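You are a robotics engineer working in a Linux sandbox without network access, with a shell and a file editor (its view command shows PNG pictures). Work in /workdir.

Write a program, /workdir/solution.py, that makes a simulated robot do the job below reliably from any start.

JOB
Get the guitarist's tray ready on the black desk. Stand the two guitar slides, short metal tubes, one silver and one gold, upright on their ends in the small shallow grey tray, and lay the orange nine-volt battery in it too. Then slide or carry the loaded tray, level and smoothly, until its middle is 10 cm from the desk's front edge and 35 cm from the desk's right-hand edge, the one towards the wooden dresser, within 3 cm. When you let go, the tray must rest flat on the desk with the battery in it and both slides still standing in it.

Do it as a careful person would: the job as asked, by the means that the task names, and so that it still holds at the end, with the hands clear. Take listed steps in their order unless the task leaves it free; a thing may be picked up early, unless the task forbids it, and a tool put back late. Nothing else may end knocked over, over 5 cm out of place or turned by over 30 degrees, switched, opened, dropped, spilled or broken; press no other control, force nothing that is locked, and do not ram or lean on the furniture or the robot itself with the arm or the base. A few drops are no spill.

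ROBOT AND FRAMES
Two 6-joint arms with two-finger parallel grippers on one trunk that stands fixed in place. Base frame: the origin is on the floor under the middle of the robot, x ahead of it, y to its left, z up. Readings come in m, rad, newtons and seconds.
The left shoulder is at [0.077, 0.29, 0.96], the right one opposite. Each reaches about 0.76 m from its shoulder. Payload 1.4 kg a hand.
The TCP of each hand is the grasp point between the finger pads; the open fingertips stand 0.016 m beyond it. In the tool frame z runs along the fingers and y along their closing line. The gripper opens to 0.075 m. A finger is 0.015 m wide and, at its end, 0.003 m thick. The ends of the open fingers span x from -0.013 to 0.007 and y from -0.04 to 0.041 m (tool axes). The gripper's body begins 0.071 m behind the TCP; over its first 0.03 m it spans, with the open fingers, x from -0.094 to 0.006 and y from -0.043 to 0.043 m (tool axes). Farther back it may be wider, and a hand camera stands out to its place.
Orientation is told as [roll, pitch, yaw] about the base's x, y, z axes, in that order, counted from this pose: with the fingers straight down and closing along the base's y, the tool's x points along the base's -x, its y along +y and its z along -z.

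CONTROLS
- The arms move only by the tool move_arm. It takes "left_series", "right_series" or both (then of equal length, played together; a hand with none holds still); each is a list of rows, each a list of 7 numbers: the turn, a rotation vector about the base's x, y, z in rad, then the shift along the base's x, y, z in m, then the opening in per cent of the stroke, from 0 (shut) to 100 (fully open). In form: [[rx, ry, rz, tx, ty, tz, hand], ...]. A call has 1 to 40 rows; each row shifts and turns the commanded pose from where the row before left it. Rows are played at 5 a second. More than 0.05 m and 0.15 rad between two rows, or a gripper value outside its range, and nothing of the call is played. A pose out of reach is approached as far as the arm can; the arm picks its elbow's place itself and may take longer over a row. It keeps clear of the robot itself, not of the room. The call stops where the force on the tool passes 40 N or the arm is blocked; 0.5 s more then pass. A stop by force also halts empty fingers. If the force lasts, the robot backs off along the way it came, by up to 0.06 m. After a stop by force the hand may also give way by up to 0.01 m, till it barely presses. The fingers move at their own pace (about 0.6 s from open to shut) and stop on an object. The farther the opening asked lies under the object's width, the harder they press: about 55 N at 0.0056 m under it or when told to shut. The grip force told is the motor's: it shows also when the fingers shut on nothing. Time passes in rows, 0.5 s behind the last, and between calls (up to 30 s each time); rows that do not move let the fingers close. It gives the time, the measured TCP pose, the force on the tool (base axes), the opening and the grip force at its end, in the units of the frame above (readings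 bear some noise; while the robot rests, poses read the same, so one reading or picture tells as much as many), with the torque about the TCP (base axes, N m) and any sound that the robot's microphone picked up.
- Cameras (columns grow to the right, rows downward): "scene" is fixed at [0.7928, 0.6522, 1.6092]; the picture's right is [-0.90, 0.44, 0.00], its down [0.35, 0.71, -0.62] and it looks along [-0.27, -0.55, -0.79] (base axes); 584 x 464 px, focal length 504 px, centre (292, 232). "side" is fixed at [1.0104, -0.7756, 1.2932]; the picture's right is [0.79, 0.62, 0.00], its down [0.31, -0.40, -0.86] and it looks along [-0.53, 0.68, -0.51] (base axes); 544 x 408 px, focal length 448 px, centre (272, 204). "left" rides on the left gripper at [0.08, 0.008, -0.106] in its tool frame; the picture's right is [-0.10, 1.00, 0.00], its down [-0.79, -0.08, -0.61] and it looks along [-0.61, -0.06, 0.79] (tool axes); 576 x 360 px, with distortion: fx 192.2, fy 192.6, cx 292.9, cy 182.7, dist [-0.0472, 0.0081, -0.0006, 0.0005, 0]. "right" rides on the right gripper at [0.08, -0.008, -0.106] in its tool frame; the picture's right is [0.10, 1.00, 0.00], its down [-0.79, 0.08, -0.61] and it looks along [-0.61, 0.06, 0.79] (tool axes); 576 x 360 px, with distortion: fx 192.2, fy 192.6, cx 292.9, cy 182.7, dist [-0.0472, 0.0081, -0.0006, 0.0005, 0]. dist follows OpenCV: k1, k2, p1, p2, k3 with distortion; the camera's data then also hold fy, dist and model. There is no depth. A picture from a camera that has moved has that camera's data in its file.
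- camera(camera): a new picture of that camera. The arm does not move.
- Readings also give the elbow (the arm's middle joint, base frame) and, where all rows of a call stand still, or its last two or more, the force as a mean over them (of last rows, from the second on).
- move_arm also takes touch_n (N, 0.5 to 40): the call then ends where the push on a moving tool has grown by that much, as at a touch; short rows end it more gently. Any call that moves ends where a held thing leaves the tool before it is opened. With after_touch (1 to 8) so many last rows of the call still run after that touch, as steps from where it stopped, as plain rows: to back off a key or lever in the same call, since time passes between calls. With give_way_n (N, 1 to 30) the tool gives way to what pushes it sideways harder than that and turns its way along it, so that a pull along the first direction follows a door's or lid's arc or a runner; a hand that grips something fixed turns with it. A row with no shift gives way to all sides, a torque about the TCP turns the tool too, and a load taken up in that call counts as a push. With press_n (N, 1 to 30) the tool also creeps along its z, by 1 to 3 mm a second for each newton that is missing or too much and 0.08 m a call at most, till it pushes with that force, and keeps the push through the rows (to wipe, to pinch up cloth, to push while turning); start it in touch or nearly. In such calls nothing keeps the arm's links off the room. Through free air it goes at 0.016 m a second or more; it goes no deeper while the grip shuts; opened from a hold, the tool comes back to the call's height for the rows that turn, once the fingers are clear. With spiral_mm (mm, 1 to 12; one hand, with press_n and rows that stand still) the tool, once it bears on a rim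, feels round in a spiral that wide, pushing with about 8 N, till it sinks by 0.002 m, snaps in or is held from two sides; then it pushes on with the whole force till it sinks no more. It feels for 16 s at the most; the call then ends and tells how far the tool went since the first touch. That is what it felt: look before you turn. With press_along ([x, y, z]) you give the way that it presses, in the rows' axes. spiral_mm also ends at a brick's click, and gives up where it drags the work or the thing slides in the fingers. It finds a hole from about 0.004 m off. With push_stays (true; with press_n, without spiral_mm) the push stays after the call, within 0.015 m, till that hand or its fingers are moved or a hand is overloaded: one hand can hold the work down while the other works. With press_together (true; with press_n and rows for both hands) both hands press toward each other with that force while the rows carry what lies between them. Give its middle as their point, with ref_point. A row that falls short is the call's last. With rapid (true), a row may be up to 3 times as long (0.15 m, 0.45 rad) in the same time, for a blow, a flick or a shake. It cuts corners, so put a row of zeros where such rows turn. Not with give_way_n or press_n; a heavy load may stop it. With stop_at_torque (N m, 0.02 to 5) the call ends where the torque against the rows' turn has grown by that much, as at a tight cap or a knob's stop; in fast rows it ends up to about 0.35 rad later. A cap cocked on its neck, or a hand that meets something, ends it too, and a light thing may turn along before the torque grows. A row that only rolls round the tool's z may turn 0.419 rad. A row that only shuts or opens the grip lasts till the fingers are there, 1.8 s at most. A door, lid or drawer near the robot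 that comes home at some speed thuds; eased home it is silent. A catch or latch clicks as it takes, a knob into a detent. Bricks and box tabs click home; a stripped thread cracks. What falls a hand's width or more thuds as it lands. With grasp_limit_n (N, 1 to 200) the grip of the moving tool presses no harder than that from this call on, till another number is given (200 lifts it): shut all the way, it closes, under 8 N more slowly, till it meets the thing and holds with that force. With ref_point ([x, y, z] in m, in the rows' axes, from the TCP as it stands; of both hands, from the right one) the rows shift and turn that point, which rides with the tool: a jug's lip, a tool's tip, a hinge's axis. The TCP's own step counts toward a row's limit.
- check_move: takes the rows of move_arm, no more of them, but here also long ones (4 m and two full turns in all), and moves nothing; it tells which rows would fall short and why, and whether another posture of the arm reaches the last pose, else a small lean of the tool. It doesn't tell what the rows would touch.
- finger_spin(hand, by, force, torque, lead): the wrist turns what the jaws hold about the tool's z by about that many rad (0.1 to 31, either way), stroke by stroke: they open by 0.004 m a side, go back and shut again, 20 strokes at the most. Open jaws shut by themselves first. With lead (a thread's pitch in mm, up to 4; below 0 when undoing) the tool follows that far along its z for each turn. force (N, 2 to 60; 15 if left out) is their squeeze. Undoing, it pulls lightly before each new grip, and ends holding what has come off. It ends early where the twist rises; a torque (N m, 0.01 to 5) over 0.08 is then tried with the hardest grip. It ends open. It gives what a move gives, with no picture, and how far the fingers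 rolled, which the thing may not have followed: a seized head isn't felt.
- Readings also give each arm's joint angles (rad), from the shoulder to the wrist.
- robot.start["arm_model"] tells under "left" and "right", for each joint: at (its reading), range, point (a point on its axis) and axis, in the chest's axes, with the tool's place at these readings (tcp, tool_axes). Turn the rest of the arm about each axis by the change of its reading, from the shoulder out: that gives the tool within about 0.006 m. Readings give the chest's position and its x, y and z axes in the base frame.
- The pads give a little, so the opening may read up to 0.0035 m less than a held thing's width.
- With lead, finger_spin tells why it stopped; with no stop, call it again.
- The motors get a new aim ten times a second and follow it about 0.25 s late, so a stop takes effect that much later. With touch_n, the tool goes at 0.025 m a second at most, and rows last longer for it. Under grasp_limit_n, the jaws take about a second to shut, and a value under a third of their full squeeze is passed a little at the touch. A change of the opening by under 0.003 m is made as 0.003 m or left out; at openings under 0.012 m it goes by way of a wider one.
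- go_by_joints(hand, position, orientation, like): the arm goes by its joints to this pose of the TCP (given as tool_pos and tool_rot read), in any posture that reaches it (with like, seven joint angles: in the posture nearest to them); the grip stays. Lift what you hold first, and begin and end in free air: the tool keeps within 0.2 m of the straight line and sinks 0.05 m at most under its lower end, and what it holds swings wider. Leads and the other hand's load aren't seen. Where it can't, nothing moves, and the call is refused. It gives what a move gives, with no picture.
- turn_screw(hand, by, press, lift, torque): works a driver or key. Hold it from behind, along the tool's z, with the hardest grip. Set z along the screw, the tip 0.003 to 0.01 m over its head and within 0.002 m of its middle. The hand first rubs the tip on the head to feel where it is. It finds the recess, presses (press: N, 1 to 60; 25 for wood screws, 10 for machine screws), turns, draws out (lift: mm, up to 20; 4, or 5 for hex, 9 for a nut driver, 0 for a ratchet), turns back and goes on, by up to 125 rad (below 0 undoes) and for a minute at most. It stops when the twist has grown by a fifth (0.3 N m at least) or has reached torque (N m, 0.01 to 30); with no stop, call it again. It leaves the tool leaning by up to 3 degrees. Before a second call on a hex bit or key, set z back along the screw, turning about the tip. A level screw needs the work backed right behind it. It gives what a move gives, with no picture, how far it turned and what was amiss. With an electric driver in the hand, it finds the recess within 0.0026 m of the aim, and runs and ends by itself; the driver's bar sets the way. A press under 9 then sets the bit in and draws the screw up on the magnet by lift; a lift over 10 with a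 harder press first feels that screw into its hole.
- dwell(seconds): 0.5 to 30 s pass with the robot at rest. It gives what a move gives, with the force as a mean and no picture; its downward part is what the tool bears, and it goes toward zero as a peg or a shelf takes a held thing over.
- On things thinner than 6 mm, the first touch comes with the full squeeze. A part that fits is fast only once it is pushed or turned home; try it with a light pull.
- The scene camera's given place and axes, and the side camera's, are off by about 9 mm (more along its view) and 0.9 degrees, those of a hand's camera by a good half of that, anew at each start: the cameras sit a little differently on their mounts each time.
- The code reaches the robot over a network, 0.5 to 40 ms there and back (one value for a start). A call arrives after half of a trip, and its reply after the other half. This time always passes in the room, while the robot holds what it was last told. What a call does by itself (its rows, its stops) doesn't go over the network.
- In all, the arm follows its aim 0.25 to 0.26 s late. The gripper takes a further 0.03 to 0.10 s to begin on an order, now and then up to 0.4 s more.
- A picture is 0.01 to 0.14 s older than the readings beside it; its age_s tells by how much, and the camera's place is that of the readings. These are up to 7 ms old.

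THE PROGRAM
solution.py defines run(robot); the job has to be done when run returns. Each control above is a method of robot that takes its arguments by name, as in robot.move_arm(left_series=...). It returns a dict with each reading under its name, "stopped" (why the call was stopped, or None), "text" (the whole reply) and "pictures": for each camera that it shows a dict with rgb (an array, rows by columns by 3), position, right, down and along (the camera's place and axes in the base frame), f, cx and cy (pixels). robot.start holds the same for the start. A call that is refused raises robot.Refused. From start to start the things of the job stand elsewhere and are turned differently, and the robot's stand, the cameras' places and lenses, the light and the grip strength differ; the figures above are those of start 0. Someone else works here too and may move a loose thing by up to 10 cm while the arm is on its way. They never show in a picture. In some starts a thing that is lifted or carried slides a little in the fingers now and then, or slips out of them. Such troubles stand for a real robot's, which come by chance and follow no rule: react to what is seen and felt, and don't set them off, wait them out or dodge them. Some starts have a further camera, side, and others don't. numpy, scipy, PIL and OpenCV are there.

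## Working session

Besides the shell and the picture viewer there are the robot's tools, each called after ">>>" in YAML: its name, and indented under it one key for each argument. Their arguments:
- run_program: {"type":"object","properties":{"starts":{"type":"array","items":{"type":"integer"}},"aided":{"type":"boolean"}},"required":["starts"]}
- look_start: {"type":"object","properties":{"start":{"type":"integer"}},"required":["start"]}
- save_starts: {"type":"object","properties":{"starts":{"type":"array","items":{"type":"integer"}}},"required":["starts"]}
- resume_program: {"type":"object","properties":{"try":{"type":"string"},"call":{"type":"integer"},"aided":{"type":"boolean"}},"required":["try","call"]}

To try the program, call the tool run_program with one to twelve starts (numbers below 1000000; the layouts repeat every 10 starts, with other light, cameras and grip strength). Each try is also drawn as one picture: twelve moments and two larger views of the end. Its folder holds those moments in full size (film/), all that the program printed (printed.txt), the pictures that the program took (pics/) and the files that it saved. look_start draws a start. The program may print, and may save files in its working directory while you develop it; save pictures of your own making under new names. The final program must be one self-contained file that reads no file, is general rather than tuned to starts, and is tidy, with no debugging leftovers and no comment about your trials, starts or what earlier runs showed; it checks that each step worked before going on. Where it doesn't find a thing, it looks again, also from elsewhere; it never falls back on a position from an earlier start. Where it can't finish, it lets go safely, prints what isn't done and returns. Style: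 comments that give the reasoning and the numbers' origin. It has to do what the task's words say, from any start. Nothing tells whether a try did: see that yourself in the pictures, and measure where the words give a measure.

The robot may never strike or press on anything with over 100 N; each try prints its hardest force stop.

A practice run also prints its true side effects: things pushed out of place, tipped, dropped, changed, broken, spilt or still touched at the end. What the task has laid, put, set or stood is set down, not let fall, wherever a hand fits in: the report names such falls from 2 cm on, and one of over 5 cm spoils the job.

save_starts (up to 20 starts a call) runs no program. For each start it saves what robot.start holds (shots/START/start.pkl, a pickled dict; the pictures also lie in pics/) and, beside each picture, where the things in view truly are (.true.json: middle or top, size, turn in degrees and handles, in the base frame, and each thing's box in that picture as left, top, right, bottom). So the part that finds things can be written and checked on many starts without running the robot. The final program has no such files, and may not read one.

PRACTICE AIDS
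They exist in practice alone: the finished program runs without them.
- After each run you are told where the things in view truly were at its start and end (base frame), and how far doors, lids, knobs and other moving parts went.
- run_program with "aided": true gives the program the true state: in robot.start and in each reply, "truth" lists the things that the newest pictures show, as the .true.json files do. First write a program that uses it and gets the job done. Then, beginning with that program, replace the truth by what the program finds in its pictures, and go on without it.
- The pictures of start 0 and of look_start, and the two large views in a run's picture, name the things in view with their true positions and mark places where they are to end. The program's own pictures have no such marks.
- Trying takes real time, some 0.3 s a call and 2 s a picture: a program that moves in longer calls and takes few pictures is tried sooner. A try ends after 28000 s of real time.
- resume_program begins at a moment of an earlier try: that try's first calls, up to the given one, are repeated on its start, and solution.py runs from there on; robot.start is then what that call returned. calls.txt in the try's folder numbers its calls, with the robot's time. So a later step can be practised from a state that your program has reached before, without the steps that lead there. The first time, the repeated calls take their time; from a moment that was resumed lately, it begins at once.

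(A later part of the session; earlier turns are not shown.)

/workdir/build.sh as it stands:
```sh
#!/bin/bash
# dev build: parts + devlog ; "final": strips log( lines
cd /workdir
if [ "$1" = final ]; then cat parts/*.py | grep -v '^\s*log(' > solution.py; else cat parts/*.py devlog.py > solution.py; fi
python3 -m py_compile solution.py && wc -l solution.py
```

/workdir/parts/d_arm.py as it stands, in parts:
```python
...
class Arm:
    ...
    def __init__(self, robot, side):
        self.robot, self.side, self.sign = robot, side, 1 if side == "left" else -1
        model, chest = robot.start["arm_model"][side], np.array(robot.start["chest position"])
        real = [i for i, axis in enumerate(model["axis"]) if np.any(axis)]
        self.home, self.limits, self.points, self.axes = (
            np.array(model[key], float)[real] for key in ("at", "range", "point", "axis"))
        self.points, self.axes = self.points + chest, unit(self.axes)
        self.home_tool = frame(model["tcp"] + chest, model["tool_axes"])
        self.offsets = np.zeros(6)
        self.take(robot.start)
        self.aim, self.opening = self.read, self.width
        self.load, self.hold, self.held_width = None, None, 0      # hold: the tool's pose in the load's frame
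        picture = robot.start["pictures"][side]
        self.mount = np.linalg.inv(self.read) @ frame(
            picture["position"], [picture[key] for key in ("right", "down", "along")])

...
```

```bash
cd /workdir && sed -i 's/self.aim, self.opening = self.read, self.width/self.aim, self.opening = self.read, STROKE/' parts/d_arm.py && ./build.sh && ls runs && cat runs/008_start0/dev.txt | cut -c1-150
```

```text
1154 solution.py
002_start0
003_start6
004_start0
004_start1
004_start2
004_start3
004_start4
004_start5
004_start7
004_start8
005_start3
006_start3
007_start3
008_start0
008_start5
008_start8
[17 19s] calib left 1.13 (1024, 1777) [ 0.  -0.1 -0.1 -1.2 -2.2 -0.8]
[34 40s] calib right 1.10 (769, 1472) [-0.  -0.4 -0.1 -1.9 -1.2 -0.1]
[34 40s] desk [ 0.464 -0.594  0.754] 1.0 0.82
[34 40s] find tray(566 -116 763|90) err(3 -2 -4) tilt 0 1.09 16
[34 40s] find slide(559 174 779|0) err(1 2 -6) tilt 0 1.10 16
[34 40s] find slide(578 49 777|0) err(2 -0 -8) tilt 0 0.97 16
[34 40s] find battery(559 113 762|98) err(0 -1 -6) tilt 0 1.27 16
[34 40s] transfer slide direct 4.9 pick 5.7 put 6.3 right
[38 62s] see tray(566 -116 763|90) err(3 -2 -4) tilt 0 1.03 0.16
[38 62s] see slide(558 174 783|0) err(-0 2 -2) tilt 0 0.73 1.00
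[38 62s] see slide(575 49 783|36) err(-1 -0 -2) tilt 0 1.19 1.00
[38 62s] see battery(560 118 764|97) err(1 4 -4) tilt 0 1.23 1.00
[38 62s] close_in 5.9 arm [ 0.1 -0.5 -0.7]
[41 64s] see tray(566 -116 763|90) err(3 -2 -4) tilt 0 0.99 0.17
[41 64s] see slide(559 178 782|0) err(1 6 -3) tilt 0 0.82 0.97
[41 64s] see slide(574 49 784|36) err(-2 0 -1) tilt 0 1.21 1.00
[41 64s] see battery(560 119 764|97) err(1 5 -4) tilt 0 1.23 1.00
[41 64s] close_in 1.7 arm [0.5 0.5 0.3]
[46 69s] see tray(566 -116 763|90) err(3 -2 -4) tilt 0 1.04 0.32
[46 69s] see slide(557 175 783|0) err(-1 3 -2) tilt 0 0.74 0.93
[46 69s] see slide(576 50 783|36) err(-0 1 -2) tilt 0 1.06 1.00
[46 69s] see battery(561 120 765|98) err(2 6 -3) tilt 0 1.26 0.97
[46 69s] close_in 1.7 arm [-0.8 -0.3 -0.6]
[47 70s] grip slide(576 50 783|36) err(1 2 -2) tilt 0 width 24.3
[50 73s] held 0.98 0.63 [-2.4 -2.2 -0. ]
[50 73s] see slide(571 46 806|36) err(-3 -1 0) tilt 1
[50 73s] see tray(566 -116 763|90) err(3 -2 -4) tilt 0 0.98 0.28
[50 73s] see slide(558 175 784|0) err(0 3 -1) tilt 0 0.85 0.93
[50 73s] see battery(562 120 765|99) err(3 6 -3) tilt 0 1.24 1.00
[50 73s] put 7.9 [-39. -12.]
[55 82s] held 1.10 0.61 [ 0.1  0.5 -0.4]
[55 82s] see slide(578 -154 803|18) err(-2 -1 -2) tilt 0
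[55 82s] see tray(564 -129 764|89) err(2 -0 -3) tilt 0 0.97 0.95
[55 82s] close_in 14.5 arm [-0.5 -0.2 -0.7]
[58 84s] held 0.94 0.62 [-0.9 -0.7  0.8]
[58 84s] see slide(574 -170 804|17) err(-2 -3 -1) tilt 0
[58 84s] see tray(564 -130 764|89) err(2 -1 -3) tilt 0 0.94 0.95
[58 84s] close_in 2.0 arm [1.  0.8 0.6]
[60 87s] lower [-0.9  0.3 -0.3]
[62 89s] lowered [-1.7 -0.2 -2.9] slide(577 -169 787|17) err(-3 -2 -2) tilt 0
[66 93s] see tray(564 -129 763|89) err(2 0 -4) tilt 0 0.92 0.93
[66 93s] see slide(580 -169 787|17) err(-0 -2 -2) tilt 0 1.07 1.00
[66 93s] transfer slide direct 1.0 pick 6.7 put 5.3 right
[70 102s] see slide(558 171 779|-12) err(0 -1 -6) tilt 0 1.11 1.00
[70 102s] see battery(560 111 761|97) err(1 -3 -7) tilt 0 1.28 1.00
[70 102s] close_in 7.1 arm [-1.  -0.1 -0.7]
[75 106s] see slide(558 169 780|-12) err(0 -3 -5) tilt 0 1.08 1.00
[75 106s] see battery(561 109 761|97) err(2 -5 -7) tilt 0 1.27 1.00
[75 106s] close_in 1.9 arm [-0.3  0.   0.1]
[77 108s] see slide(558 168 779|-12) err(-0 -4 -6) tilt 0 1.16 1.00
[77 108s] see battery(562 107 761|96) err(3 -7 -7) tilt 0 1.11 1.00
[77 108s] close_in 1.8 arm [-0.4 -0.4 -0.2]
[78 110s] grip slide(558 168 779|-12) err(-0 -5 -6) tilt 1 width 23.6
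[81 112s] held 1.26 0.56 [ 0.7 -0.7 -1.3]
[81 112s] see slide(559 169 801|-12) err(1 -4 -6) tilt 1
[81 112s] see battery(561 107 761|97) err(2 -7 -7) tilt 0 1.22 1.00
[81 112s] put 4.4 [ 9. 12.]
[86 123s] held 1.12 0.56 [0.3 0.3 0. ]
[86 123s] see slide(553 -119 803|-43) err(-3 -4 -3) tilt 0
[86 123s] see tray(558 -134 762|89) err(-4 -5 -5) tilt 0 0.91 0.85
[86 123s] see slide(580 -169 787|17) err(-0 -2 -2) tilt 0 0.87 0.21
[86 123s] see battery(561 107 761|97) err(2 -7 -7) tilt 0 0.00 0.00
[86 123s] close_in 8.6 arm [-0.3  0.1  0.3]
[91 127s] held 1.13 0.56 [-0.7  0.3  0.3]
[91 127s] see slide(544 -124 801|-43) err(-4 -5 -3) tilt 1
[91 127s] see tray(558 -135 762|89) err(-4 -6 -5) tilt 0 0.86 0.90
[91 127s] see slide(580 -169 787|17) err(-0 -2 -2) tilt 0 1.70 0.03
[91 127s] see battery(561 107 761|97) err(2 -7 -7) tilt 0 0.00 0.00
[91 127s] close_in 2.9 arm [ 1.2 -1.   1.7]
[93 128s] held 1.05 0.56 [ 0.4 -0.3 -0.3]
[93 128s] see slide(546 -126 803|-44) err(-4 -5 -4) tilt 0
[93 128s] see tray(558 -135 761|89) err(-4 -6 -6) tilt 0 0.89 0.90
[93 128s] see slide(580 -169 787|17) err(-0 -2 -2) tilt 0 1.46 0.02
[93 128s] see battery(561 107 761|97) err(2 -7 -7) tilt 0 0.00 0.00
[93 128s] close_in 2.1 arm [ 0.6  0.1 -1.2]
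[95 131s] lower [ 0.4 -0.2  0.9]
[97 134s] lowered [-2.6  2.2 -3.8] slide(549 -128 785|-43) err(-3 -5 -4) tilt 1
[101 138s] see tray(559 -129 763|88) err(-3 -0 -4) tilt 0 0.90 0.79
[101 138s] see slide(550 -126 785|-43) err(-3 -3 -4) tilt 0 1.04 1.00
[101 138s] see slide(578 -170 785|17) err(-3 -3 -4) tilt 0 0.72 0.81
[101 138s] see battery(561 107 761|97) err(2 -7 -7) tilt 0 0.00 0.00
[101 138s] transfer battery direct -7.0 pick 6.3 put 0.7 right
[107 148s] see battery(557 110 766|96) err(-2 -4 -2) tilt 0 1.11 1.00
[107 148s] close_in 6.9 arm [ 1.2 -0.5  1.2]
[112 152s] see battery(557 112 765|96) err(-2 -2 -3) tilt 0 1.20 1.00
[112 152s] close_in 2.3 arm [-1.4  0.4 -0.2]
[117 157s] see battery(557 112 765|96) err(-2 -2 -3) tilt 0 0.66 1.00
[117 157s] close_in 1.3 arm [-1.1 -0.3  0.6]
[118 159s] grip battery(557 112 765|96) err(0 -2 -5) tilt 0 width 25.5
[121 161s] held 1.11 0.39 [-0.8 -2.9  3.2]
[121 161s] see battery(556 111 791|95) err(-2 -3 -2) tilt 0
[124 173s] lower [-0.7  0.7 -0.9]
[126 175s] lowered [-2.   1.2 -5.4] battery(506 -11 765|145) err(-2 -4 -4) tilt 1
[130 180s] see battery(506 -11 764|146) err(-2 -4 -4) tilt 0 1.26 1.00
[130 180s] transfer battery direct 0.7 pick 6.4 put 0.7 right
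[137 193s] see tray(563 -130 766|88) err(1 -1 -1) tilt 0 0.99 0.47
[137 193s] see slide(552 -124 788|-43) err(-1 -1 -1) tilt 0 1.26 0.97
[137 193s] see slide(578 -170 785|17) err(-3 -3 -4) tilt 0 0.00 0.00
[137 193s] see battery(511 -7 766|148) err(3 0 -2) tilt 0 1.25 1.00
[137 193s] close_in 9.4 arm [1.  0.8 3. ]
[140 196s] see tray(564 -129 764|89) err(2 0 -3) tilt 0 0.87 0.43
[140 196s] see slide(550 -124 789|-43) err(-3 -1 0) tilt 0 1.44 0.74
[140 196s] see slide(578 -170 785|17) err(-3 -3 -4) tilt 0 0.00 0.00
[140 196s] see battery(511 -7 765|148) err(3 -0 -3) tilt 0 1.29 1.00
[140 196s] close_in 1.6 arm [-0.9 -0.1 -0.5]
[143 199s] see tray(564 -129 765|88) err(2 -0 -2) tilt 0 0.90 0.47
[143 199s] see slide(555 -124 784|-43) err(2 -1 -5) tilt 0 0.78 0.47
[143 199s] see slide(578 -170 785|17) err(-3 -3 -4) tilt 0 0.00 0.00
[143 199s] see battery(511 -7 767|147) err(3 -0 -1) tilt 0 1.11 1.00
[143 199s] close_in 3.1 arm [0.4 0.6 1.3]
[148 202s] see tray(568 -126 762|88) err(6 3 -5) tilt 0 0.83 0.47
[148 202s] see slide(552 -123 788|-43) err(-1 -0 -1) tilt 0 0.96 0.55
[148 202s] see slide(578 -170 785|17) err(-3 -3 -4) tilt 0 0.00 0.00
[148 202s] see battery(511 -6 767|147) err(3 1 -1) tilt 0 1.09 1.00
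[148 202s] close_in 1.4 arm [-0.3 -0.  -0.6]
[149 204s] grip battery(511 -6 767|147) err(1 2 -2) tilt 0 width 47.3
[152 207s] held 1.16 0.69 [ 1.3 -0.1 -0.6]
[152 207s] see battery(512 -7 789|147) err(2 2 -2) tilt 0
[152 207s] see tray(567 -126 762|88) err(5 3 -5) tilt 0 0.82 0.44
[152 207s] see slide(553 -123 788|-43) err(-0 0 -1) tilt 0 1.25 0.71
[152 207s] see slide(578 -170 785|17) err(-3 -3 -4) tilt 0 0.00 0.00
[152 207s] put 4.4 [ 15. -15.]
[161 222s] held 1.67 0.27 [ 0.3 -0.2 -0.2]
[161 222s] see battery(583 -110 785|94) err(3 -0 -2) tilt 1
[161 222s] see tray(567 -126 762|88) err(12 43 -5) tilt 0 0.33 0.79
[161 222s] find tray?(567 -126 762|88) err(12 43 -5) tilt 0 0.72 1
[161 222s] see slide(553 -123 788|-43) err(7 41 -1) tilt 0 0.34 0.80
[161 222s] find slide(603 -225 779|0) err(30 -17 -10) tilt 0 0.75 1
[161 222s] see slide(564 -168 781|17) err(18 -4 -8) tilt 0 0.82 1.00
[161 222s] PRINT the tray is no longer where it was
[163 230s] lower [-0.1  0.3 -1.5]
[165 233s] lowered [-1.2 -1.7 -5.8] battery(525 10 766|121) err(1 1 -3) tilt 1
[169 238s] find tray(561 -170 759|88) err(6 -1 -8) tilt 0 0.84 1
[169 238s] see slide(592 -220 777|0) err(19 -12 -12) tilt 0 0.75 0.49
[169 238s] see slide(547 -165 787|17) err(1 -1 -2) tilt 0 1.17 1.00
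[169 238s] see battery(526 10 763|121) err(3 1 -5) tilt 0 1.27 1.00
[169 238s] transfer battery direct 2.8 pick 6.0 put 2.8 right
[175 246s] see tray(559 -172 764|89) err(4 -3 -3) tilt 0 0.96 0.42
[175 246s] see slide(592 -220 777|0) err(19 -12 -12) tilt 0 0.00 0.00
[175 246s] see slide(547 -165 787|17) err(1 -1 -2) tilt 0 1.13 0.07
[175 246s] see battery(527 9 764|121) err(4 -0 -4) tilt 0 1.21 1.00
[175 246s] close_in 3.0 arm [1.1 0.6 2. ]
[179 249s] see tray(567 -173 761|88) err(12 -4 -6) tilt 0 0.93 0.42
[179 249s] see slide(592 -220 777|0) err(19 -12 -12) tilt 0 0.00 0.00
[179 249s] see slide(547 -165 787|17) err(1 -1 -2) tilt 0 1.05 0.08
[179 249s] see battery(526 8 766|121) err(3 -1 -2) tilt 0 1.18 1.00
[179 249s] close_in 2.6 arm [ 0.8 -0.3  1. ]
[182 251s] see tray(567 -173 759|88) err(12 -4 -8) tilt 0 0.96 0.43
[182 251s] see slide(592 -220 777|0) err(19 -12 -12) tilt 0 0.00 0.00
[182 251s] see slide(547 -165 787|17) err(1 -1 -2) tilt 0 1.03 0.07
[182 251s] see battery(526 9 765|121) err(3 -0 -3) tilt 0 1.22 1.00
[182 251s] close_in 1.0 arm [-0.2 -0.8  0.2]
[187 256s] see tray(567 -174 760|89) err(12 -5 -7) tilt 0 0.87 0.38
[187 256s] see slide(592 -220 777|0) err(19 -12 -12) tilt 0 0.00 0.00
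[187 256s] see slide(547 -165 787|17) err(1 -1 -2) tilt 0 0.00 0.00
[187 256s] see battery(527 10 765|121) err(4 1 -3) tilt 0 1.10 1.00
[187 256s] close_in 1.1 arm [-0.5 -0.8 -0. ]
[188 257s] grip battery(527 10 765|121) err(3 3 -4) tilt 0 width 47.3
[191 260s] held 1.23 0.63 [ 1.1 -2.5  4.7]
[191 260s] see battery(526 5 787|120) err(3 -2 -1) tilt 0
[191 260s] see tray(565 -174 761|88) err(10 -5 -6) tilt 0 0.86 0.43
[191 260s] see slide(592 -220 777|0) err(19 -12 -12) tilt 0 0.00 0.00
[191 260s] see slide(547 -165 787|17) err(1 -1 -2) tilt 0 0.34 0.05
[191 260s] put 3.8 [  9. -12.]
[197 270s] held 0.56 0.18 [ 2.9 -4.3 -1.2]
[197 270s] see battery(580 -170 784|94) err(4 -6 -3) tilt 0
[197 270s] see tray(562 -177 758|88) err(8 -3 -9) tilt 0 0.74 0.80
[197 270s] see slide(592 -220 777|0) err(20 -7 -12) tilt 0 0.68 0.59
[197 270s] see slide(545 -167 787|17) err(-0 1 -2) tilt 0 1.04 1.00
[197 270s] close_in 6.0 arm [ 0.5 -0.  -0.7]
[201 273s] held 1.28 0.18 [-0.5 -0.2  0. ]
[201 273s] see battery(574 -169 781|98) err(4 -6 -3) tilt 0
[201 273s] see tray(558 -172 764|89) err(4 2 -3) tilt 0 0.88 0.78
[201 273s] see slide(592 -220 777|0) err(20 -6 -12) tilt 0 0.64 0.48
[201 273s] see slide(544 -166 787|17) err(2 2 -2) tilt 0 0.99 1.00
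[201 273s] close_in 9.1 arm [ 0.1 -0.2 -0.2]
[204 275s] held 1.51 0.17 [-4.9  4.6  2. ]
[204 275s] see battery(564 -159 789|97) err(-2 -1 -1) tilt 0
[204 275s] see tray(557 -172 764|89) err(3 2 -3) tilt 0 0.91 0.78
[204 275s] see slide(581 -216 785|0) err(9 -2 -4) tilt 0 0.74 0.65
[204 275s] see slide(544 -167 786|17) err(3 1 -3) tilt 0 1.11 0.84
[204 275s] close_in 6.9 arm [0.5 0.3 0.3]
[207 277s] held 1.48 0.14 [-1.8 -1.1  0.8]
[207 277s] see battery(568 -165 788|97) err(-3 -5 -0) tilt 0
[207 277s] see tray(558 -175 764|88) err(4 -1 -3) tilt 0 0.91 0.79
[207 277s] see slide(577 -217 787|0) err(5 -3 -2) tilt 0 0.81 0.59
[207 277s] see slide(545 -169 786|17) err(4 -1 -3) tilt 0 1.08 0.86
[207 277s] close_in 2.4 arm [-0.8 -0.1  0.2]
[208 279s] lower [-1.1  0.7 -0. ]
[210 282s] lowered [-2.4 -0.9 -4.5] battery(572 -165 772|94) err(-4 -2 -1) tilt 1
[214 286s] see tray(558 -176 762|88) err(3 -1 -5) tilt 0 0.94 0.85
[214 286s] see slide(574 -218 786|0) err(1 -1 -3) tilt 0 1.14 1.00
[214 286s] see slide(541 -169 787|17) err(0 0 -2) tilt 0 1.17 1.00
[214 286s] see battery(578 -165 768|87) err(1 -1 -4) tilt 0 0.98 0.50
[214 286s] pinch [('left', 1, -1000.3), ('left', 0.7, -1003.3), ('left', 0.4, -1006.3), ('right', 1, 7.3), ('right', 0.7, 4.3), ('right', 0.4, 1.3)]
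[220 294s] see tray(560 -178 762|87) err(5 -3 -5) tilt 0 0.92 0.72
[220 294s] see slide(574 -218 788|0) err(1 -1 -1) tilt 0 1.07 1.00
[220 294s] see slide(543 -170 788|17) err(2 -1 -1) tilt 0 1.26 1.00
[220 294s] see battery(584 -168 766|83) err(7 -4 -6) tilt 0 1.17 0.59
[220 294s] close_in 4.4 arm [1.3 0.4 0.4]
[223 296s] see tray(559 -179 762|87) err(4 -4 -5) tilt 0 0.93 0.73
[223 296s] see slide(574 -220 788|0) err(1 -3 -1) tilt 0 1.04 1.00
[223 296s] see slide(542 -170 788|17) err(1 -1 -1) tilt 0 1.26 1.00
[223 296s] see battery(584 -168 765|83) err(7 -4 -7) tilt 0 1.24 0.56
[223 296s] close_in 1.3 arm [-0.3  0.1 -0.3]
[228 300s] see tray(560 -178 764|88) err(5 -2 -3) tilt 0 0.89 0.71
[228 300s] see slide(573 -218 789|0) err(-0 -1 -0) tilt 0 0.87 1.00
[228 300s] see slide(544 -170 788|17) err(3 -1 -1) tilt 0 1.22 0.82
[228 300s] see battery(584 -168 765|83) err(7 -4 -7) tilt 0 1.07 0.14
[228 300s] close_in 2.7 arm [ 1.7  0.5 -0.3]
[230 302s] see tray(560 -178 764|88) err(5 -2 -3) tilt 0 0.88 0.72
[230 302s] see slide(573 -218 788|0) err(-0 -1 -1) tilt 0 0.90 1.00
[230 302s] see slide(543 -170 788|17) err(2 -1 -1) tilt 0 1.16 0.97
[230 302s] see battery(584 -168 765|83) err(7 -4 -7) tilt 0 0.96 0.19
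[230 302s] close_in 0.9 arm [-0.  -0.3 -0.6]
[231 304s] grip tray(560 -178 764|88) err(5 -1 -3) tilt 0 width 2.3
[233 308s] dragged tray(559 -240 763|88) err(5 -2 -4) tilt 0 width 2.3
[237 312s] see tray(556 -238 764|87) err(3 1 -3) tilt 0 0.96 0.82
[237 312s] see slide(573 -282 787|0) err(2 -1 -2) tilt 0 1.04 1.00
[237 312s] see slide(542 -232 785|17) err(2 -0 -4) tilt 0 1.12 1.00
[237 312s] see battery(580 -229 765|85) err(5 -2 -7) tilt 0 1.04 0.50
[237 312s] PRINT Done.
[238 315s] PRINT cpu 27.0
```

>>> run_program:
  starts: [5,1,2,4,6,7,9]
  aided: true

```text
start 5: the program ran to its end; ended at 160 s after 107 calls; force stops 0; side effects: cell tray on the floor; picture: runs/009_start5/film.png
truly, at the start (base frame, m): guitar slide middle [0.511, -0.009, 0.785], turned 51.0 degrees; cell tray middle [0.495, -0.135, 0.767], turned -90.0 degrees; guitar slide middle [0.512, 0.099, 0.785], turned 37.0 degrees; nine volt battery middle [0.501, 0.213, 0.768], turned -19.0 degrees; desk top top [0.495, -0.115, 0.76], turned -90.0 degrees; click fader middle [0.655, -0.191, 0.802], slid to -0.0 (shut 0.0, open 0.1); fader controller new button middle [0.69, -0.013, 0.802], slid to -0.0 (shut 0.0, open 0.002); desk pull-out board middle [0.64, -0.1, 0.717], slid to 0.0 (shut 0.0, open 0.26); fader controller rewind button middle [0.668, -0.256, 0.799], slid to -0.0 (shut 0.0, open 0.002); bass fader middle [0.698, -0.116, 0.807], slid to 0.045 (shut 0.0, open 0.1); fader controller play button middle [0.661, -0.289, 0.798], slid to -0.0 (shut 0.0, open 0.002); keys fader middle [0.702, -0.091, 0.807], slid to 0.05 (shut 0.0, open 0.1); fader controller loop button middle [0.719, -0.012, 0.805], slid to -0.0 (shut 0.0, open 0.002); echo fader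 middle [0.714, -0.164, 0.808], slid to 0.06 (shut 0.0, open 0.1); vocal fader middle [0.72, -0.041, 0.809], slid to 0.07 (shut 0.0, open 0.1)
truly, at the end (base frame, m): guitar slide middle [0.492, -0.428, 0.785], turned 4.0 degrees; cell tray middle [0.308, -0.42, 0.007], turned -27.0 degrees; guitar slide middle [0.512, 0.099, 0.785], turned 37.0 degrees; nine volt battery middle [0.501, 0.213, 0.768], turned -19.0 degrees; desk top top [0.495, -0.115, 0.76], turned -90.0 degrees; acoustic guitar low e tuning peg middle [0.26, -0.594, 1.045], turned to 0.0 degrees (shut -720.0, open 720.0); acoustic guitar a string tuning peg middle [0.269, -0.599, 1.084], turned to 0.0 degrees (shut -720.0, open 720.0); acoustic guitar d string tuning peg middle [0.279, -0.603, 1.124], turned to 0.0 degrees (shut -720.0, open 720.0); fader controller play button middle [0.661, -0.289, 0.798], slid to -0.0 (shut 0.0, open 0.002); click fader middle [0.655, -0.191, 0.802], slid to -0.0 (shut 0.0, open 0.1); fader controller rewind button middle [0.668, -0.256, 0.799], slid to -0.0 (shut 0.0, open 0.002); fader controller record button middle [0.672, -0.321, 0.799], slid to -0.0 (shut 0.0, open 0.002); fader controller stop button middle [0.707, -0.275, 0.803], slid to -0.0 (shut 0.0, open 0.002); fader controller marker button middle [0.708, -0.312, 0.803], slid to -0.0 (shut 0.0, open 0.002); echo fader middle [0.714, -0.164, 0.808], slid to 0.06 (shut 0.0, open 0.1); master fader middle [0.728, -0.213, 0.809], slid to 0.072 (shut 0.0, open 0.1)
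truly, parts that move: click fader slides from 0 (shut) to 100 (open) mm: -0 at the start, -0 to -0 on the way, -0 at the end; fader controller new button slides from 0 (shut) to 2 (open) mm: -0 at the start, -0 to -0 on the way, -0 at the end; desk pull-out board slides from 0 (shut) to 260 (open) mm: 0 at the start, 0 to 0 on the way, 0 at the end; fader controller rewind button slides from 0 (shut) to 2 (open) mm: -0 at the start, -0 to -0 on the way, -0 at the end; bass fader slides from 0 (shut) to 100 (open) mm: 45 at the start, 45 to 45 on the way, 45 at the end; fader controller play button slides from 0 (shut) to 2 (open) mm: -0 at the start, -0 to -0 on the way, -0 at the end; keys fader slides from 0 (shut) to 100 (open) mm: 50 at the start, 50 to 50 on the way, 50 at the end; fader controller loop button slides from 0 (shut) to 2 (open) mm: -0 at the start, -0 to -0 on the way, -0 at the end
the tray has moved
the tray has moved
the tray is no longer where it was
Not finished: the tray is not to be seen
cpu 25.2

start 1: the program ran to its end; ended at 261 s after 206 calls; force stops 0; side effects: none; picture: runs/009_start1/film.png
truly, at the start (base frame, m): guitar slide middle [0.507, 0.071, 0.785], turned 50.0 degrees; cell tray middle [0.518, -0.138, 0.767], turned -90.0 degrees; guitar slide middle [0.503, 0.128, 0.785], turned -109.0 degrees; nine volt battery middle [0.5, 0.299, 0.768], turned -145.0 degrees; desk top top [0.495, -0.065, 0.76], turned -90.0 degrees; fader controller new button middle [0.69, 0.037, 0.802], slid to -0.0 (shut 0.0, open 0.002); fader controller loop button middle [0.719, 0.038, 0.805], slid to -0.0 (shut 0.0, open 0.002); click fader middle [0.655, -0.141, 0.802], slid to -0.0 (shut 0.0, open 0.1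); desk pull-out board middle [0.64, -0.05, 0.717], slid to 0.0 (shut 0.0, open 0.26)
truly, at the end (base frame, m): guitar slide middle [0.525, -0.323, 0.789], turned 22.0 degrees; cell tray middle [0.512, -0.283, 0.767], turned -91.0 degrees; guitar slide middle [0.501, -0.305, 0.789], turned -135.0 degrees; nine volt battery middle [0.515, -0.265, 0.772], turned 137.0 degrees; desk top top [0.495, -0.065, 0.76], turned -90.0 degrees; acoustic guitar low e tuning peg middle [0.26, -0.544, 1.045], turned to 0.0 degrees (shut -720.0, open 720.0); acoustic guitar a string tuning peg middle [0.269, -0.549, 1.084], turned to 0.0 degrees (shut -720.0, open 720.0); acoustic guitar d string tuning peg middle [0.279, -0.553, 1.124], turned to 0.0 degrees (shut -720.0, open 720.0); fader controller play button middle [0.661, -0.239, 0.798], slid to -0.0 (shut 0.0, open 0.002); fader controller record button middle [0.672, -0.271, 0.799], slid to -0.0 (shut 0.0, open 0.002); fader controller rewind button middle [0.668, -0.206, 0.799], slid to -0.0 (shut 0.0, open 0.002); click fader middle [0.655, -0.141, 0.802], slid to -0.0 (shut 0.0, open 0.1); fader controller marker button middle [0.708, -0.262, 0.803], slid to -0.0 (shut 0.0, open 0.002); fader controller stop button middle [0.707, -0.225, 0.803], slid to -0.0 (shut 0.0, open 0.002); master fader middle [0.728, -0.163, 0.809], slid to 0.072 (shut 0.0, open 0.1); echo fader middle [0.714, -0.114, 0.808], slid to 0.06 (shut 0.0, open 0.1)
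truly, parts that move: fader controller new button slides from 0 (shut) to 2 (open) mm: -0 at the start, -0 to -0 on the way, -0 at the end; fader controller loop button slides from 0 (shut) to 2 (open) mm: -0 at the start, -0 to -0 on the way, -0 at the end; click fader slides from 0 (shut) to 100 (open) mm: -0 at the start, -0 to -0 on the way, -0 at the end; desk pull-out board slides from 0 (shut) to 260 (open) mm: 0 at the start, 0 to 0 on the way, 0 at the end; acoustic guitar low e tuning peg turns from -720 (shut) to 720 (open) degrees: 0 at the start, 0 to 0 on the way, 0 at the end; acoustic guitar a string tuning peg turns from -720 (shut) to 720 (open) degrees: 0 at the start, 0 to 0 on the way, 0 at the end; acoustic guitar d string tuning peg turns from -720 (shut) to 720 (open) degrees: 0 at the start, 0 to 0 on the way, 0 at the end; fader controller play button slides from 0 (shut) to 2 (open) mm: -0 at the start, -0 to -0 on the way, -0 at the end
the hand does not settle at the tray
Done.
cpu 23.1

start 2: the program ran to its end; ended at 267 s after 175 calls; force stops 0; side effects: none; picture: runs/009_start2/film.png
truly, at the start (base frame, m): guitar slide middle [0.507, 0.05, 0.785], turned 29.0 degrees; cell tray middle [0.513, -0.18, 0.767], turned -90.0 degrees; guitar slide middle [0.498, 0.122, 0.785], turned 100.0 degrees; nine volt battery middle [0.473, 0.306, 0.768], turned 99.0 degrees; desk top top [0.495, -0.065, 0.76], turned -90.0 degrees; click fader middle [0.655, -0.141, 0.802], slid to -0.0 (shut 0.0, open 0.1); fader controller rewind button middle [0.668, -0.206, 0.799], slid to -0.0 (shut 0.0, open 0.002); fader controller play button middle [0.661, -0.239, 0.798], slid to -0.0 (shut 0.0, open 0.002); acoustic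 guitar low e tuning peg middle [0.26, -0.544, 1.045], turned to 0.0 degrees (shut -720.0, open 720.0); fader controller record button middle [0.672, -0.271, 0.799], slid to -0.0 (shut 0.0, open 0.002); desk pull-out board middle [0.64, -0.05, 0.717], slid to 0.0 (shut 0.0, open 0.26); fader controller new button middle [0.69, 0.037, 0.802], slid to -0.0 (shut 0.0, open 0.002); bass fader middle [0.698, -0.066, 0.807], slid to 0.045 (shut 0.0, open 0.1); keys fader middle [0.702, -0.041, 0.807], slid to 0.05 (shut 0.0, open 0.1); echo fader middle [0.714, -0.114, 0.808], slid to 0.06 (shut 0.0, open 0.1); fader controller stop button middle [0.707, -0.225, 0.803], slid to -0.0 (shut 0.0, open 0.002)
truly, at the end (base frame, m): guitar slide middle [0.518, -0.314, 0.789], turned 4.0 degrees; cell tray middle [0.505, -0.275, 0.767], turned -89.0 degrees; guitar slide middle [0.496, -0.282, 0.789], turned 75.0 degrees; nine volt battery middle [0.504, -0.253, 0.772], turned -38.0 degrees; desk top top [0.495, -0.065, 0.76], turned -90.0 degrees; acoustic guitar low e tuning peg middle [0.26, -0.544, 1.045], turned to 0.0 degrees (shut -720.0, open 720.0); acoustic guitar d string tuning peg middle [0.279, -0.553, 1.124], turned to 0.0 degrees (shut -720.0, open 720.0); fader controller play button middle [0.661, -0.239, 0.798], slid to -0.0 (shut 0.0, open 0.002); fader controller record button middle [0.672, -0.271, 0.799], slid to -0.0 (shut 0.0, open 0.002); fader controller rewind button middle [0.668, -0.206, 0.799], slid to -0.0 (shut 0.0, open 0.002); click fader middle [0.655, -0.141, 0.802], slid to -0.0 (shut 0.0, open 0.1); fader controller marker button middle [0.708, -0.262, 0.803], slid to -0.0 (shut 0.0, open 0.002); fader controller stop button middle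 [0.707, -0.225, 0.803], slid to -0.0 (shut 0.0, open 0.002); master fader middle [0.728, -0.163, 0.809], slid to 0.072 (shut 0.0, open 0.1); laptop space bar middle [0.74, 0.336, 0.799], slid to -0.0 (shut 0.0, open 0.002); echo fader middle [0.714, -0.114, 0.808], slid to 0.06 (shut 0.0, open 0.1)
truly, parts that move: click fader slides from 0 (shut) to 100 (open) mm: -0 at the start, -0 to -0 on the way, -0 at the end; fader controller rewind button slides from 0 (shut) to 2 (open) mm: -0 at the start, -0 to -0 on the way, -0 at the end; fader controller play button slides from 0 (shut) to 2 (open) mm: -0 at the start, -0 to -0 on the way, -0 at the end; acoustic guitar low e tuning peg turns from -720 (shut) to 720 (open) degrees: 0 at the start, 0 to 0 on the way, 0 at the end; fader controller record button slides from 0 (shut) to 2 (open) mm: -0 at the start, -0 to -0 on the way, -0 at the end; desk pull-out board slides from 0 (shut) to 260 (open) mm: 0 at the start, 0 to 0 on the way, 0 at the end; fader controller new button slides from 0 (shut) to 2 (open) mm: -0 at the start, -0 to -0 on the way, -0 at the end; bass fader slides from 0 (shut) to 100 (open) mm: 45 at the start, 45 to 45 on the way, 45 at the end
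Done.
cpu 24.4

start 4: the program ran to its end; ended at 240 s after 150 calls; force stops 0; side effects: none; picture: runs/009_start4/film.png
truly, at the start (base frame, m): guitar slide middle [0.505, 0.093, 0.785], turned -93.0 degrees; cell tray middle [0.508, -0.004, 0.767], turned -90.0 degrees; guitar slide middle [0.503, 0.16, 0.785], turned -131.0 degrees; nine volt battery middle [0.487, 0.214, 0.768], turned -6.0 degrees; desk top top [0.495, -0.015, 0.76], turned -90.0 degrees; click fader middle [0.655, -0.091, 0.802], slid to -0.0 (shut 0.0, open 0.1); fader controller new button middle [0.69, 0.087, 0.802], slid to -0.0 (shut 0.0, open 0.002); acoustic guitar low e tuning peg middle [0.26, -0.494, 1.045], turned to 0.0 degrees (shut -720.0, open 720.0); fader controller rewind button middle [0.668, -0.156, 0.799], slid to -0.0 (shut 0.0, open 0.002); fader controller play button middle [0.661, -0.189, 0.798], slid to -0.0 (shut 0.0, open 0.002); desk pull-out board middle [0.64, 0.0, 0.717], slid to 0.0 (shut 0.0, open 0.26)
truly, at the end (base frame, m): guitar slide middle [0.503, -0.27, 0.789], turned -104.0 degrees; cell tray middle [0.504, -0.233, 0.767], turned -89.0 degrees; guitar slide middle [0.51, -0.226, 0.789], turned -145.0 degrees; nine volt battery middle [0.493, -0.2, 0.775], turned -169.0 degrees; desk top top [0.495, -0.015, 0.76], turned -90.0 degrees; acoustic guitar low e tuning peg middle [0.26, -0.494, 1.045], turned to 0.0 degrees (shut -720.0, open 720.0); acoustic guitar d string tuning peg middle [0.279, -0.503, 1.124], turned to 0.0 degrees (shut -720.0, open 720.0); fader controller play button middle [0.661, -0.189, 0.798], slid to -0.0 (shut 0.0, open 0.002); fader controller record button middle [0.672,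 -0.221, 0.799], slid to -0.0 (shut 0.0, open 0.002); fader controller rewind button middle [0.668, -0.156, 0.799], slid to -0.0 (shut 0.0, open 0.002); click fader middle [0.655, -0.091, 0.802], slid to -0.0 (shut 0.0, open 0.1); fader controller marker button middle [0.708, -0.212, 0.803], slid to -0.0 (shut 0.0, open 0.002); fader controller stop button middle [0.707, -0.175, 0.803], slid to -0.0 (shut 0.0, open 0.002); fader controller new button middle [0.69, 0.087, 0.802], slid to -0.0 (shut 0.0, open 0.002); computer mouse middle [0.695, -0.432, 0.777], turned -82.0 degrees
truly, parts that move: click fader slides from 0 (shut) to 100 (open) mm: -0 at the start, -0 to -0 on the way, -0 at the end; fader controller new button slides from 0 (shut) to 2 (open) mm: -0 at the start, -0 to -0 on the way, -0 at the end; acoustic guitar low e tuning peg turns from -720 (shut) to 720 (open) degrees: 0 at the start, 0 to 0 on the way, 0 at the end; fader controller rewind button slides from 0 (shut) to 2 (open) mm: -0 at the start, -0 to -0 on the way, -0 at the end; fader controller play button slides from 0 (shut) to 2 (open) mm: -0 at the start, -0 to -0 on the way, -0 at the end; desk pull-out board slides from 0 (shut) to 260 (open) mm: 0 at the start, 0 to 0 on the way, 0 at the end; acoustic guitar d string tuning peg turns from -720 (shut) to 720 (open) degrees: 0 at the start, 0 to 0 on the way, 0 at the end; fader controller record button slides from 0 (shut) to 2 (open) mm: -0 at the start, -0 to -0 on the way, -0 at the end
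Done.
cpu 23.9

start 6: the program ran to its end; ended at 225 s after 166 calls; force stops 0; side effects: none; picture: runs/009_start6/film.png
truly, at the start (base frame, m): guitar slide middle [0.521, 0.082, 0.785], turned -55.0 degrees; cell tray middle [0.511, -0.131, 0.767], turned -90.0 degrees; guitar slide middle [0.506, 0.157, 0.785], turned 15.0 degrees; nine volt battery middle [0.443, 0.262, 0.768], turned -54.0 degrees; desk top top [0.495, -0.015, 0.76], turned -90.0 degrees; click fader middle [0.655, -0.091, 0.802], slid to -0.0 (shut 0.0, open 0.1); fader controller rewind button middle [0.668, -0.156, 0.799], slid to -0.0 (shut 0.0, open 0.002); fader controller play button middle [0.661, -0.189, 0.798], slid to -0.0 (shut 0.0, open 0.002); fader controller record button middle [0.672, -0.221, 0.799], slid to -0.0 (shut 0.0, open 0.002); fader controller new button middle [0.69, 0.087, 0.802], slid to -0.0 (shut 0.0, open 0.002); desk pull-out board middle [0.64, 0.0, 0.717], slid to 0.0 (shut 0.0, open 0.26); bass fader middle [0.698, -0.016, 0.807], slid to 0.045 (shut 0.0, open 0.1); fader controller stop button middle [0.707, -0.175, 0.803], slid to -0.0 (shut 0.0, open 0.002); echo fader middle [0.714, -0.064, 0.808], slid to 0.06 (shut 0.0, open 0.1); keys fader middle [0.702, 0.009, 0.807], slid to 0.05 (shut 0.0, open 0.1); fader controller marker button middle [0.708, -0.212, 0.803], slid to -0.0 (shut 0.0, open 0.002)
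truly, at the end (base frame, m): guitar slide middle [0.522, -0.273, 0.789], turned -80.0 degrees; cell tray middle [0.507, -0.233, 0.767], turned -90.0 degrees; guitar slide middle [0.496, -0.258, 0.789], turned -9.0 degrees; nine volt battery middle [0.504, -0.214, 0.772], turned -34.0 degrees; desk top top [0.495, -0.015, 0.76], turned -90.0 degrees; fader controller play button middle [0.661, -0.189, 0.798], slid to -0.0 (shut 0.0, open 0.002); fader controller record button middle [0.672, -0.221, 0.799], slid to -0.0 (shut 0.0, open 0.002); fader controller rewind button middle [0.668, -0.156, 0.799], slid to -0.0 (shut 0.0, open 0.002); click fader middle [0.655, -0.091, 0.802], slid to -0.0 (shut 0.0, open 0.1); fader controller marker button middle [0.708, -0.212, 0.803], slid to -0.0 (shut 0.0, open 0.002); fader controller stop button middle [0.707, -0.175, 0.803], slid to -0.0 (shut 0.0, open 0.002); computer mouse middle [0.695, -0.432, 0.777], turned -82.0 degrees; fader controller new button middle [0.69, 0.087, 0.802], slid to -0.0 (shut 0.0, open 0.002)
truly, parts that move: click fader slides from 0 (shut) to 100 (open) mm: -0 at the start, -0 to -0 on the way, -0 at the end; fader controller rewind button slides from 0 (shut) to 2 (open) mm: -0 at the start, -0 to -0 on the way, -0 at the end; fader controller play button slides from 0 (shut) to 2 (open) mm: -0 at the start, -0 to -0 on the way, -0 at the end; fader controller record button slides from 0 (shut) to 2 (open) mm: -0 at the start, -0 to -0 on the way, -0 at the end; fader controller new button slides from 0 (shut) to 2 (open) mm: -0 at the start, -0 to -0 on the way, -0 at the end; desk pull-out board slides from 0 (shut) to 260 (open) mm: 0 at the start, 0 to 0 on the way, 0 at the end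; bass fader slides from 0 (shut) to 100 (open) mm: 45 at the start, 45 to 45 on the way, 45 at the end; fader controller stop button slides from 0 (shut) to 2 (open) mm: -0 at the start, -0 to -0 on the way, -0 at the end
Done.
cpu 22.9

start 7: the program ran to its end; ended at 225 s after 158 calls; force stops 0; side effects: none; picture: runs/009_start7/film.png
truly, at the start (base frame, m): guitar slide middle [0.502, -0.003, 0.785], turned 123.0 degrees; cell tray middle [0.5, -0.184, 0.767], turned -90.0 degrees; guitar slide middle [0.495, 0.075, 0.785], turned -71.0 degrees; nine volt battery middle [0.436, 0.31, 0.768], turned 112.0 degrees; desk top top [0.495, -0.065, 0.76], turned -90.0 degrees; click fader middle [0.655, -0.141, 0.802], slid to -0.0 (shut 0.0, open 0.1); fader controller play button middle [0.661, -0.239, 0.798], slid to -0.0 (shut 0.0, open 0.002); fader controller rewind button middle [0.668, -0.206, 0.799], slid to -0.0 (shut 0.0, open 0.002); fader controller record button middle [0.672, -0.271, 0.799], slid to -0.0 (shut 0.0, open 0.002); acoustic guitar low e tuning peg middle [0.26, -0.544, 1.045], turned to 0.0 degrees (shut -720.0, open 720.0); acoustic guitar a string tuning peg middle [0.269, -0.549, 1.084], turned to 0.0 degrees (shut -720.0, open 720.0); fader controller stop button middle [0.707, -0.225, 0.803], slid to -0.0 (shut 0.0, open 0.002); fader controller marker button middle [0.708, -0.262, 0.803], slid to -0.0 (shut 0.0, open 0.002); bass fader middle [0.698, -0.066, 0.807], slid to 0.045 (shut 0.0, open 0.1); acoustic guitar d string tuning peg middle [0.279, -0.553, 1.124], turned to 0.0 degrees (shut -720.0, open 720.0); echo fader middle [0.714, -0.114, 0.808], slid to 0.06 (shut 0.0, open 0.1)
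truly, at the end (base frame, m): guitar slide middle [0.517, -0.314, 0.789], turned 99.0 degrees; cell tray middle [0.505, -0.274, 0.767], turned -90.0 degrees; guitar slide middle [0.487, -0.295, 0.789], turned -146.0 degrees; nine volt battery middle [0.508, -0.256, 0.772], turned 145.0 degrees; desk top top [0.495, -0.065, 0.76], turned -90.0 degrees; acoustic guitar low e tuning peg middle [0.26, -0.544, 1.045], turned to 0.0 degrees (shut -720.0, open 720.0); acoustic guitar a string tuning peg middle [0.269, -0.549, 1.084], turned to 0.0 degrees (shut -720.0, open 720.0); acoustic guitar d string tuning peg middle [0.279, -0.553, 1.124], turned to 0.0 degrees (shut -720.0, open 720.0); fader controller play button middle [0.661, -0.239, 0.798], slid to -0.0 (shut 0.0, open 0.002); fader controller record button middle [0.672, -0.271, 0.799], slid to -0.0 (shut 0.0, open 0.002); fader controller rewind button middle [0.668, -0.206, 0.799], slid to -0.0 (shut 0.0, open 0.002); click fader middle [0.655, -0.141, 0.802], slid to -0.0 (shut 0.0, open 0.1); acoustic guitar high e tuning peg middle [0.216, -0.649, 1.044], turned to -0.0 degrees (shut -720.0, open 720.0); fader controller marker button middle [0.708, -0.262, 0.803], slid to -0.0 (shut 0.0, open 0.002); fader controller stop button middle [0.707, -0.225, 0.803], slid to -0.0 (shut 0.0, open 0.002); master fader middle [0.728, -0.163, 0.809], slid to 0.072 (shut 0.0, open 0.1)
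truly, parts that move: click fader slides from 0 (shut) to 100 (open) mm: -0 at the start, -0 to -0 on the way, -0 at the end; fader controller play button slides from 0 (shut) to 2 (open) mm: -0 at the start, -0 to -0 on the way, -0 at the end; fader controller rewind button slides from 0 (shut) to 2 (open) mm: -0 at the start, -0 to -0 on the way, -0 at the end; fader controller record button slides from 0 (shut) to 2 (open) mm: -0 at the start, -0 to -0 on the way, -0 at the end; acoustic guitar low e tuning peg turns from -720 (shut) to 720 (open) degrees: 0 at the start, 0 to 0 on the way, 0 at the end; acoustic guitar a string tuning peg turns from -720 (shut) to 720 (open) degrees: 0 at the start, 0 to 0 on the way, 0 at the end; fader controller stop button slides from 0 (shut) to 2 (open) mm: -0 at the start, -0 to -0 on the way, -0 at the end; fader controller marker button slides from 0 (shut) to 2 (open) mm: -0 at the start, -0 to -0 on the way, -0 at the end
Done.
cpu 21.7

start 9: the program ran to its end; ended at 225 s after 162 calls; force stops 0; side effects: none; picture: runs/009_start9/film.png
truly, at the start (base frame, m): guitar slide middle [0.5, 0.053, 0.785], turned 64.0 degrees; cell tray middle [0.516, -0.131, 0.767], turned -90.0 degrees; guitar slide middle [0.505, 0.144, 0.785], turned 75.0 degrees; nine volt battery middle [0.47, 0.252, 0.768], turned 49.0 degrees; desk top top [0.495, -0.015, 0.76], turned -90.0 degrees; acoustic guitar low e tuning peg middle [0.26, -0.494, 1.045], turned to 0.0 degrees (shut -720.0, open 720.0); click fader middle [0.655, -0.091, 0.802], slid to -0.0 (shut 0.0, open 0.1); fader controller play button middle [0.661, -0.189, 0.798], slid to -0.0 (shut 0.0, open 0.002); acoustic guitar a string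 tuning peg middle [0.269, -0.499, 1.084], turned to 0.0 degrees (shut -720.0, open 720.0); fader controller rewind button middle [0.668, -0.156, 0.799], slid to -0.0 (shut 0.0, open 0.002); fader controller new button middle [0.69, 0.087, 0.802], slid to -0.0 (shut 0.0, open 0.002); fader controller record button middle [0.672, -0.221, 0.799], slid to -0.0 (shut 0.0, open 0.002); acoustic guitar d string tuning peg middle [0.279, -0.503, 1.124], turned to 0.0 degrees (shut -720.0, open 720.0); fader controller loop button middle [0.719, 0.088, 0.805], slid to -0.0 (shut 0.0, open 0.002); fader controller stop button middle [0.707, -0.175, 0.803], slid to -0.0 (shut 0.0, open 0.002); vocal fader middle [0.72, 0.059, 0.809], slid to 0.07 (shut 0.0, open 0.1)
truly, at the end (base frame, m): guitar slide middle [0.526, -0.273, 0.789], turned 41.0 degrees; cell tray middle [0.512, -0.235, 0.767], turned -89.0 degrees; guitar slide middle [0.499, -0.256, 0.789], turned 47.0 degrees; nine volt battery middle [0.515, -0.216, 0.772], turned -34.0 degrees; desk top top [0.495, -0.015, 0.76], turned -90.0 degrees; acoustic guitar low e tuning peg middle [0.26, -0.494, 1.045], turned to 0.0 degrees (shut -720.0, open 720.0); acoustic guitar a string tuning peg middle [0.269, -0.499, 1.084], turned to 0.0 degrees (shut -720.0, open 720.0); acoustic guitar d string tuning peg middle [0.279, -0.503, 1.124], turned to 0.0 degrees (shut -720.0, open 720.0); fader controller play button middle [0.661, -0.189, 0.798], slid to -0.0 (shut 0.0, open 0.002); fader controller record button middle [0.672, -0.221, 0.799], slid to -0.0 (shut 0.0, open 0.002); fader controller rewind button middle [0.668, -0.156, 0.799], slid to -0.0 (shut 0.0, open 0.002); click fader middle [0.655, -0.091, 0.802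], slid to -0.0 (shut 0.0, open 0.1); fader controller marker button middle [0.708, -0.212, 0.803], slid to -0.0 (shut 0.0, open 0.002); fader controller stop button middle [0.707, -0.175, 0.803], slid to -0.0 (shut 0.0, open 0.002); computer mouse middle [0.695, -0.432, 0.777], turned -82.0 degrees; fader controller new button middle [0.69, 0.087, 0.802], slid to -0.0 (shut 0.0, open 0.002)
truly, parts that move: acoustic guitar low e tuning peg turns from -720 (shut) to 720 (open) degrees: 0 at the start, 0 to 0 on the way, 0 at the end; click fader slides from 0 (shut) to 100 (open) mm: -0 at the start, -0 to -0 on the way, -0 at the end; fader controller play button slides from 0 (shut) to 2 (open) mm: -0 at the start, -0 to -0 on the way, -0 at the end; acoustic guitar a string tuning peg turns from -720 (shut) to 720 (open) degrees: 0 at the start, 0 to 0 on the way, 0 at the end; fader controller rewind button slides from 0 (shut) to 2 (open) mm: -0 at the start, -0 to -0 on the way, -0 at the end; fader controller new button slides from 0 (shut) to 2 (open) mm: -0 at the start, -0 to -0 on the way, -0 at the end; fader controller record button slides from 0 (shut) to 2 (open) mm: -0 at the start, -0 to -0 on the way, -0 at the end; acoustic guitar d string tuning peg turns from -720 (shut) to 720 (open) degrees: 0 at the start, 0 to 0 on the way, 0 at the end
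Done.
cpu 22.7
```

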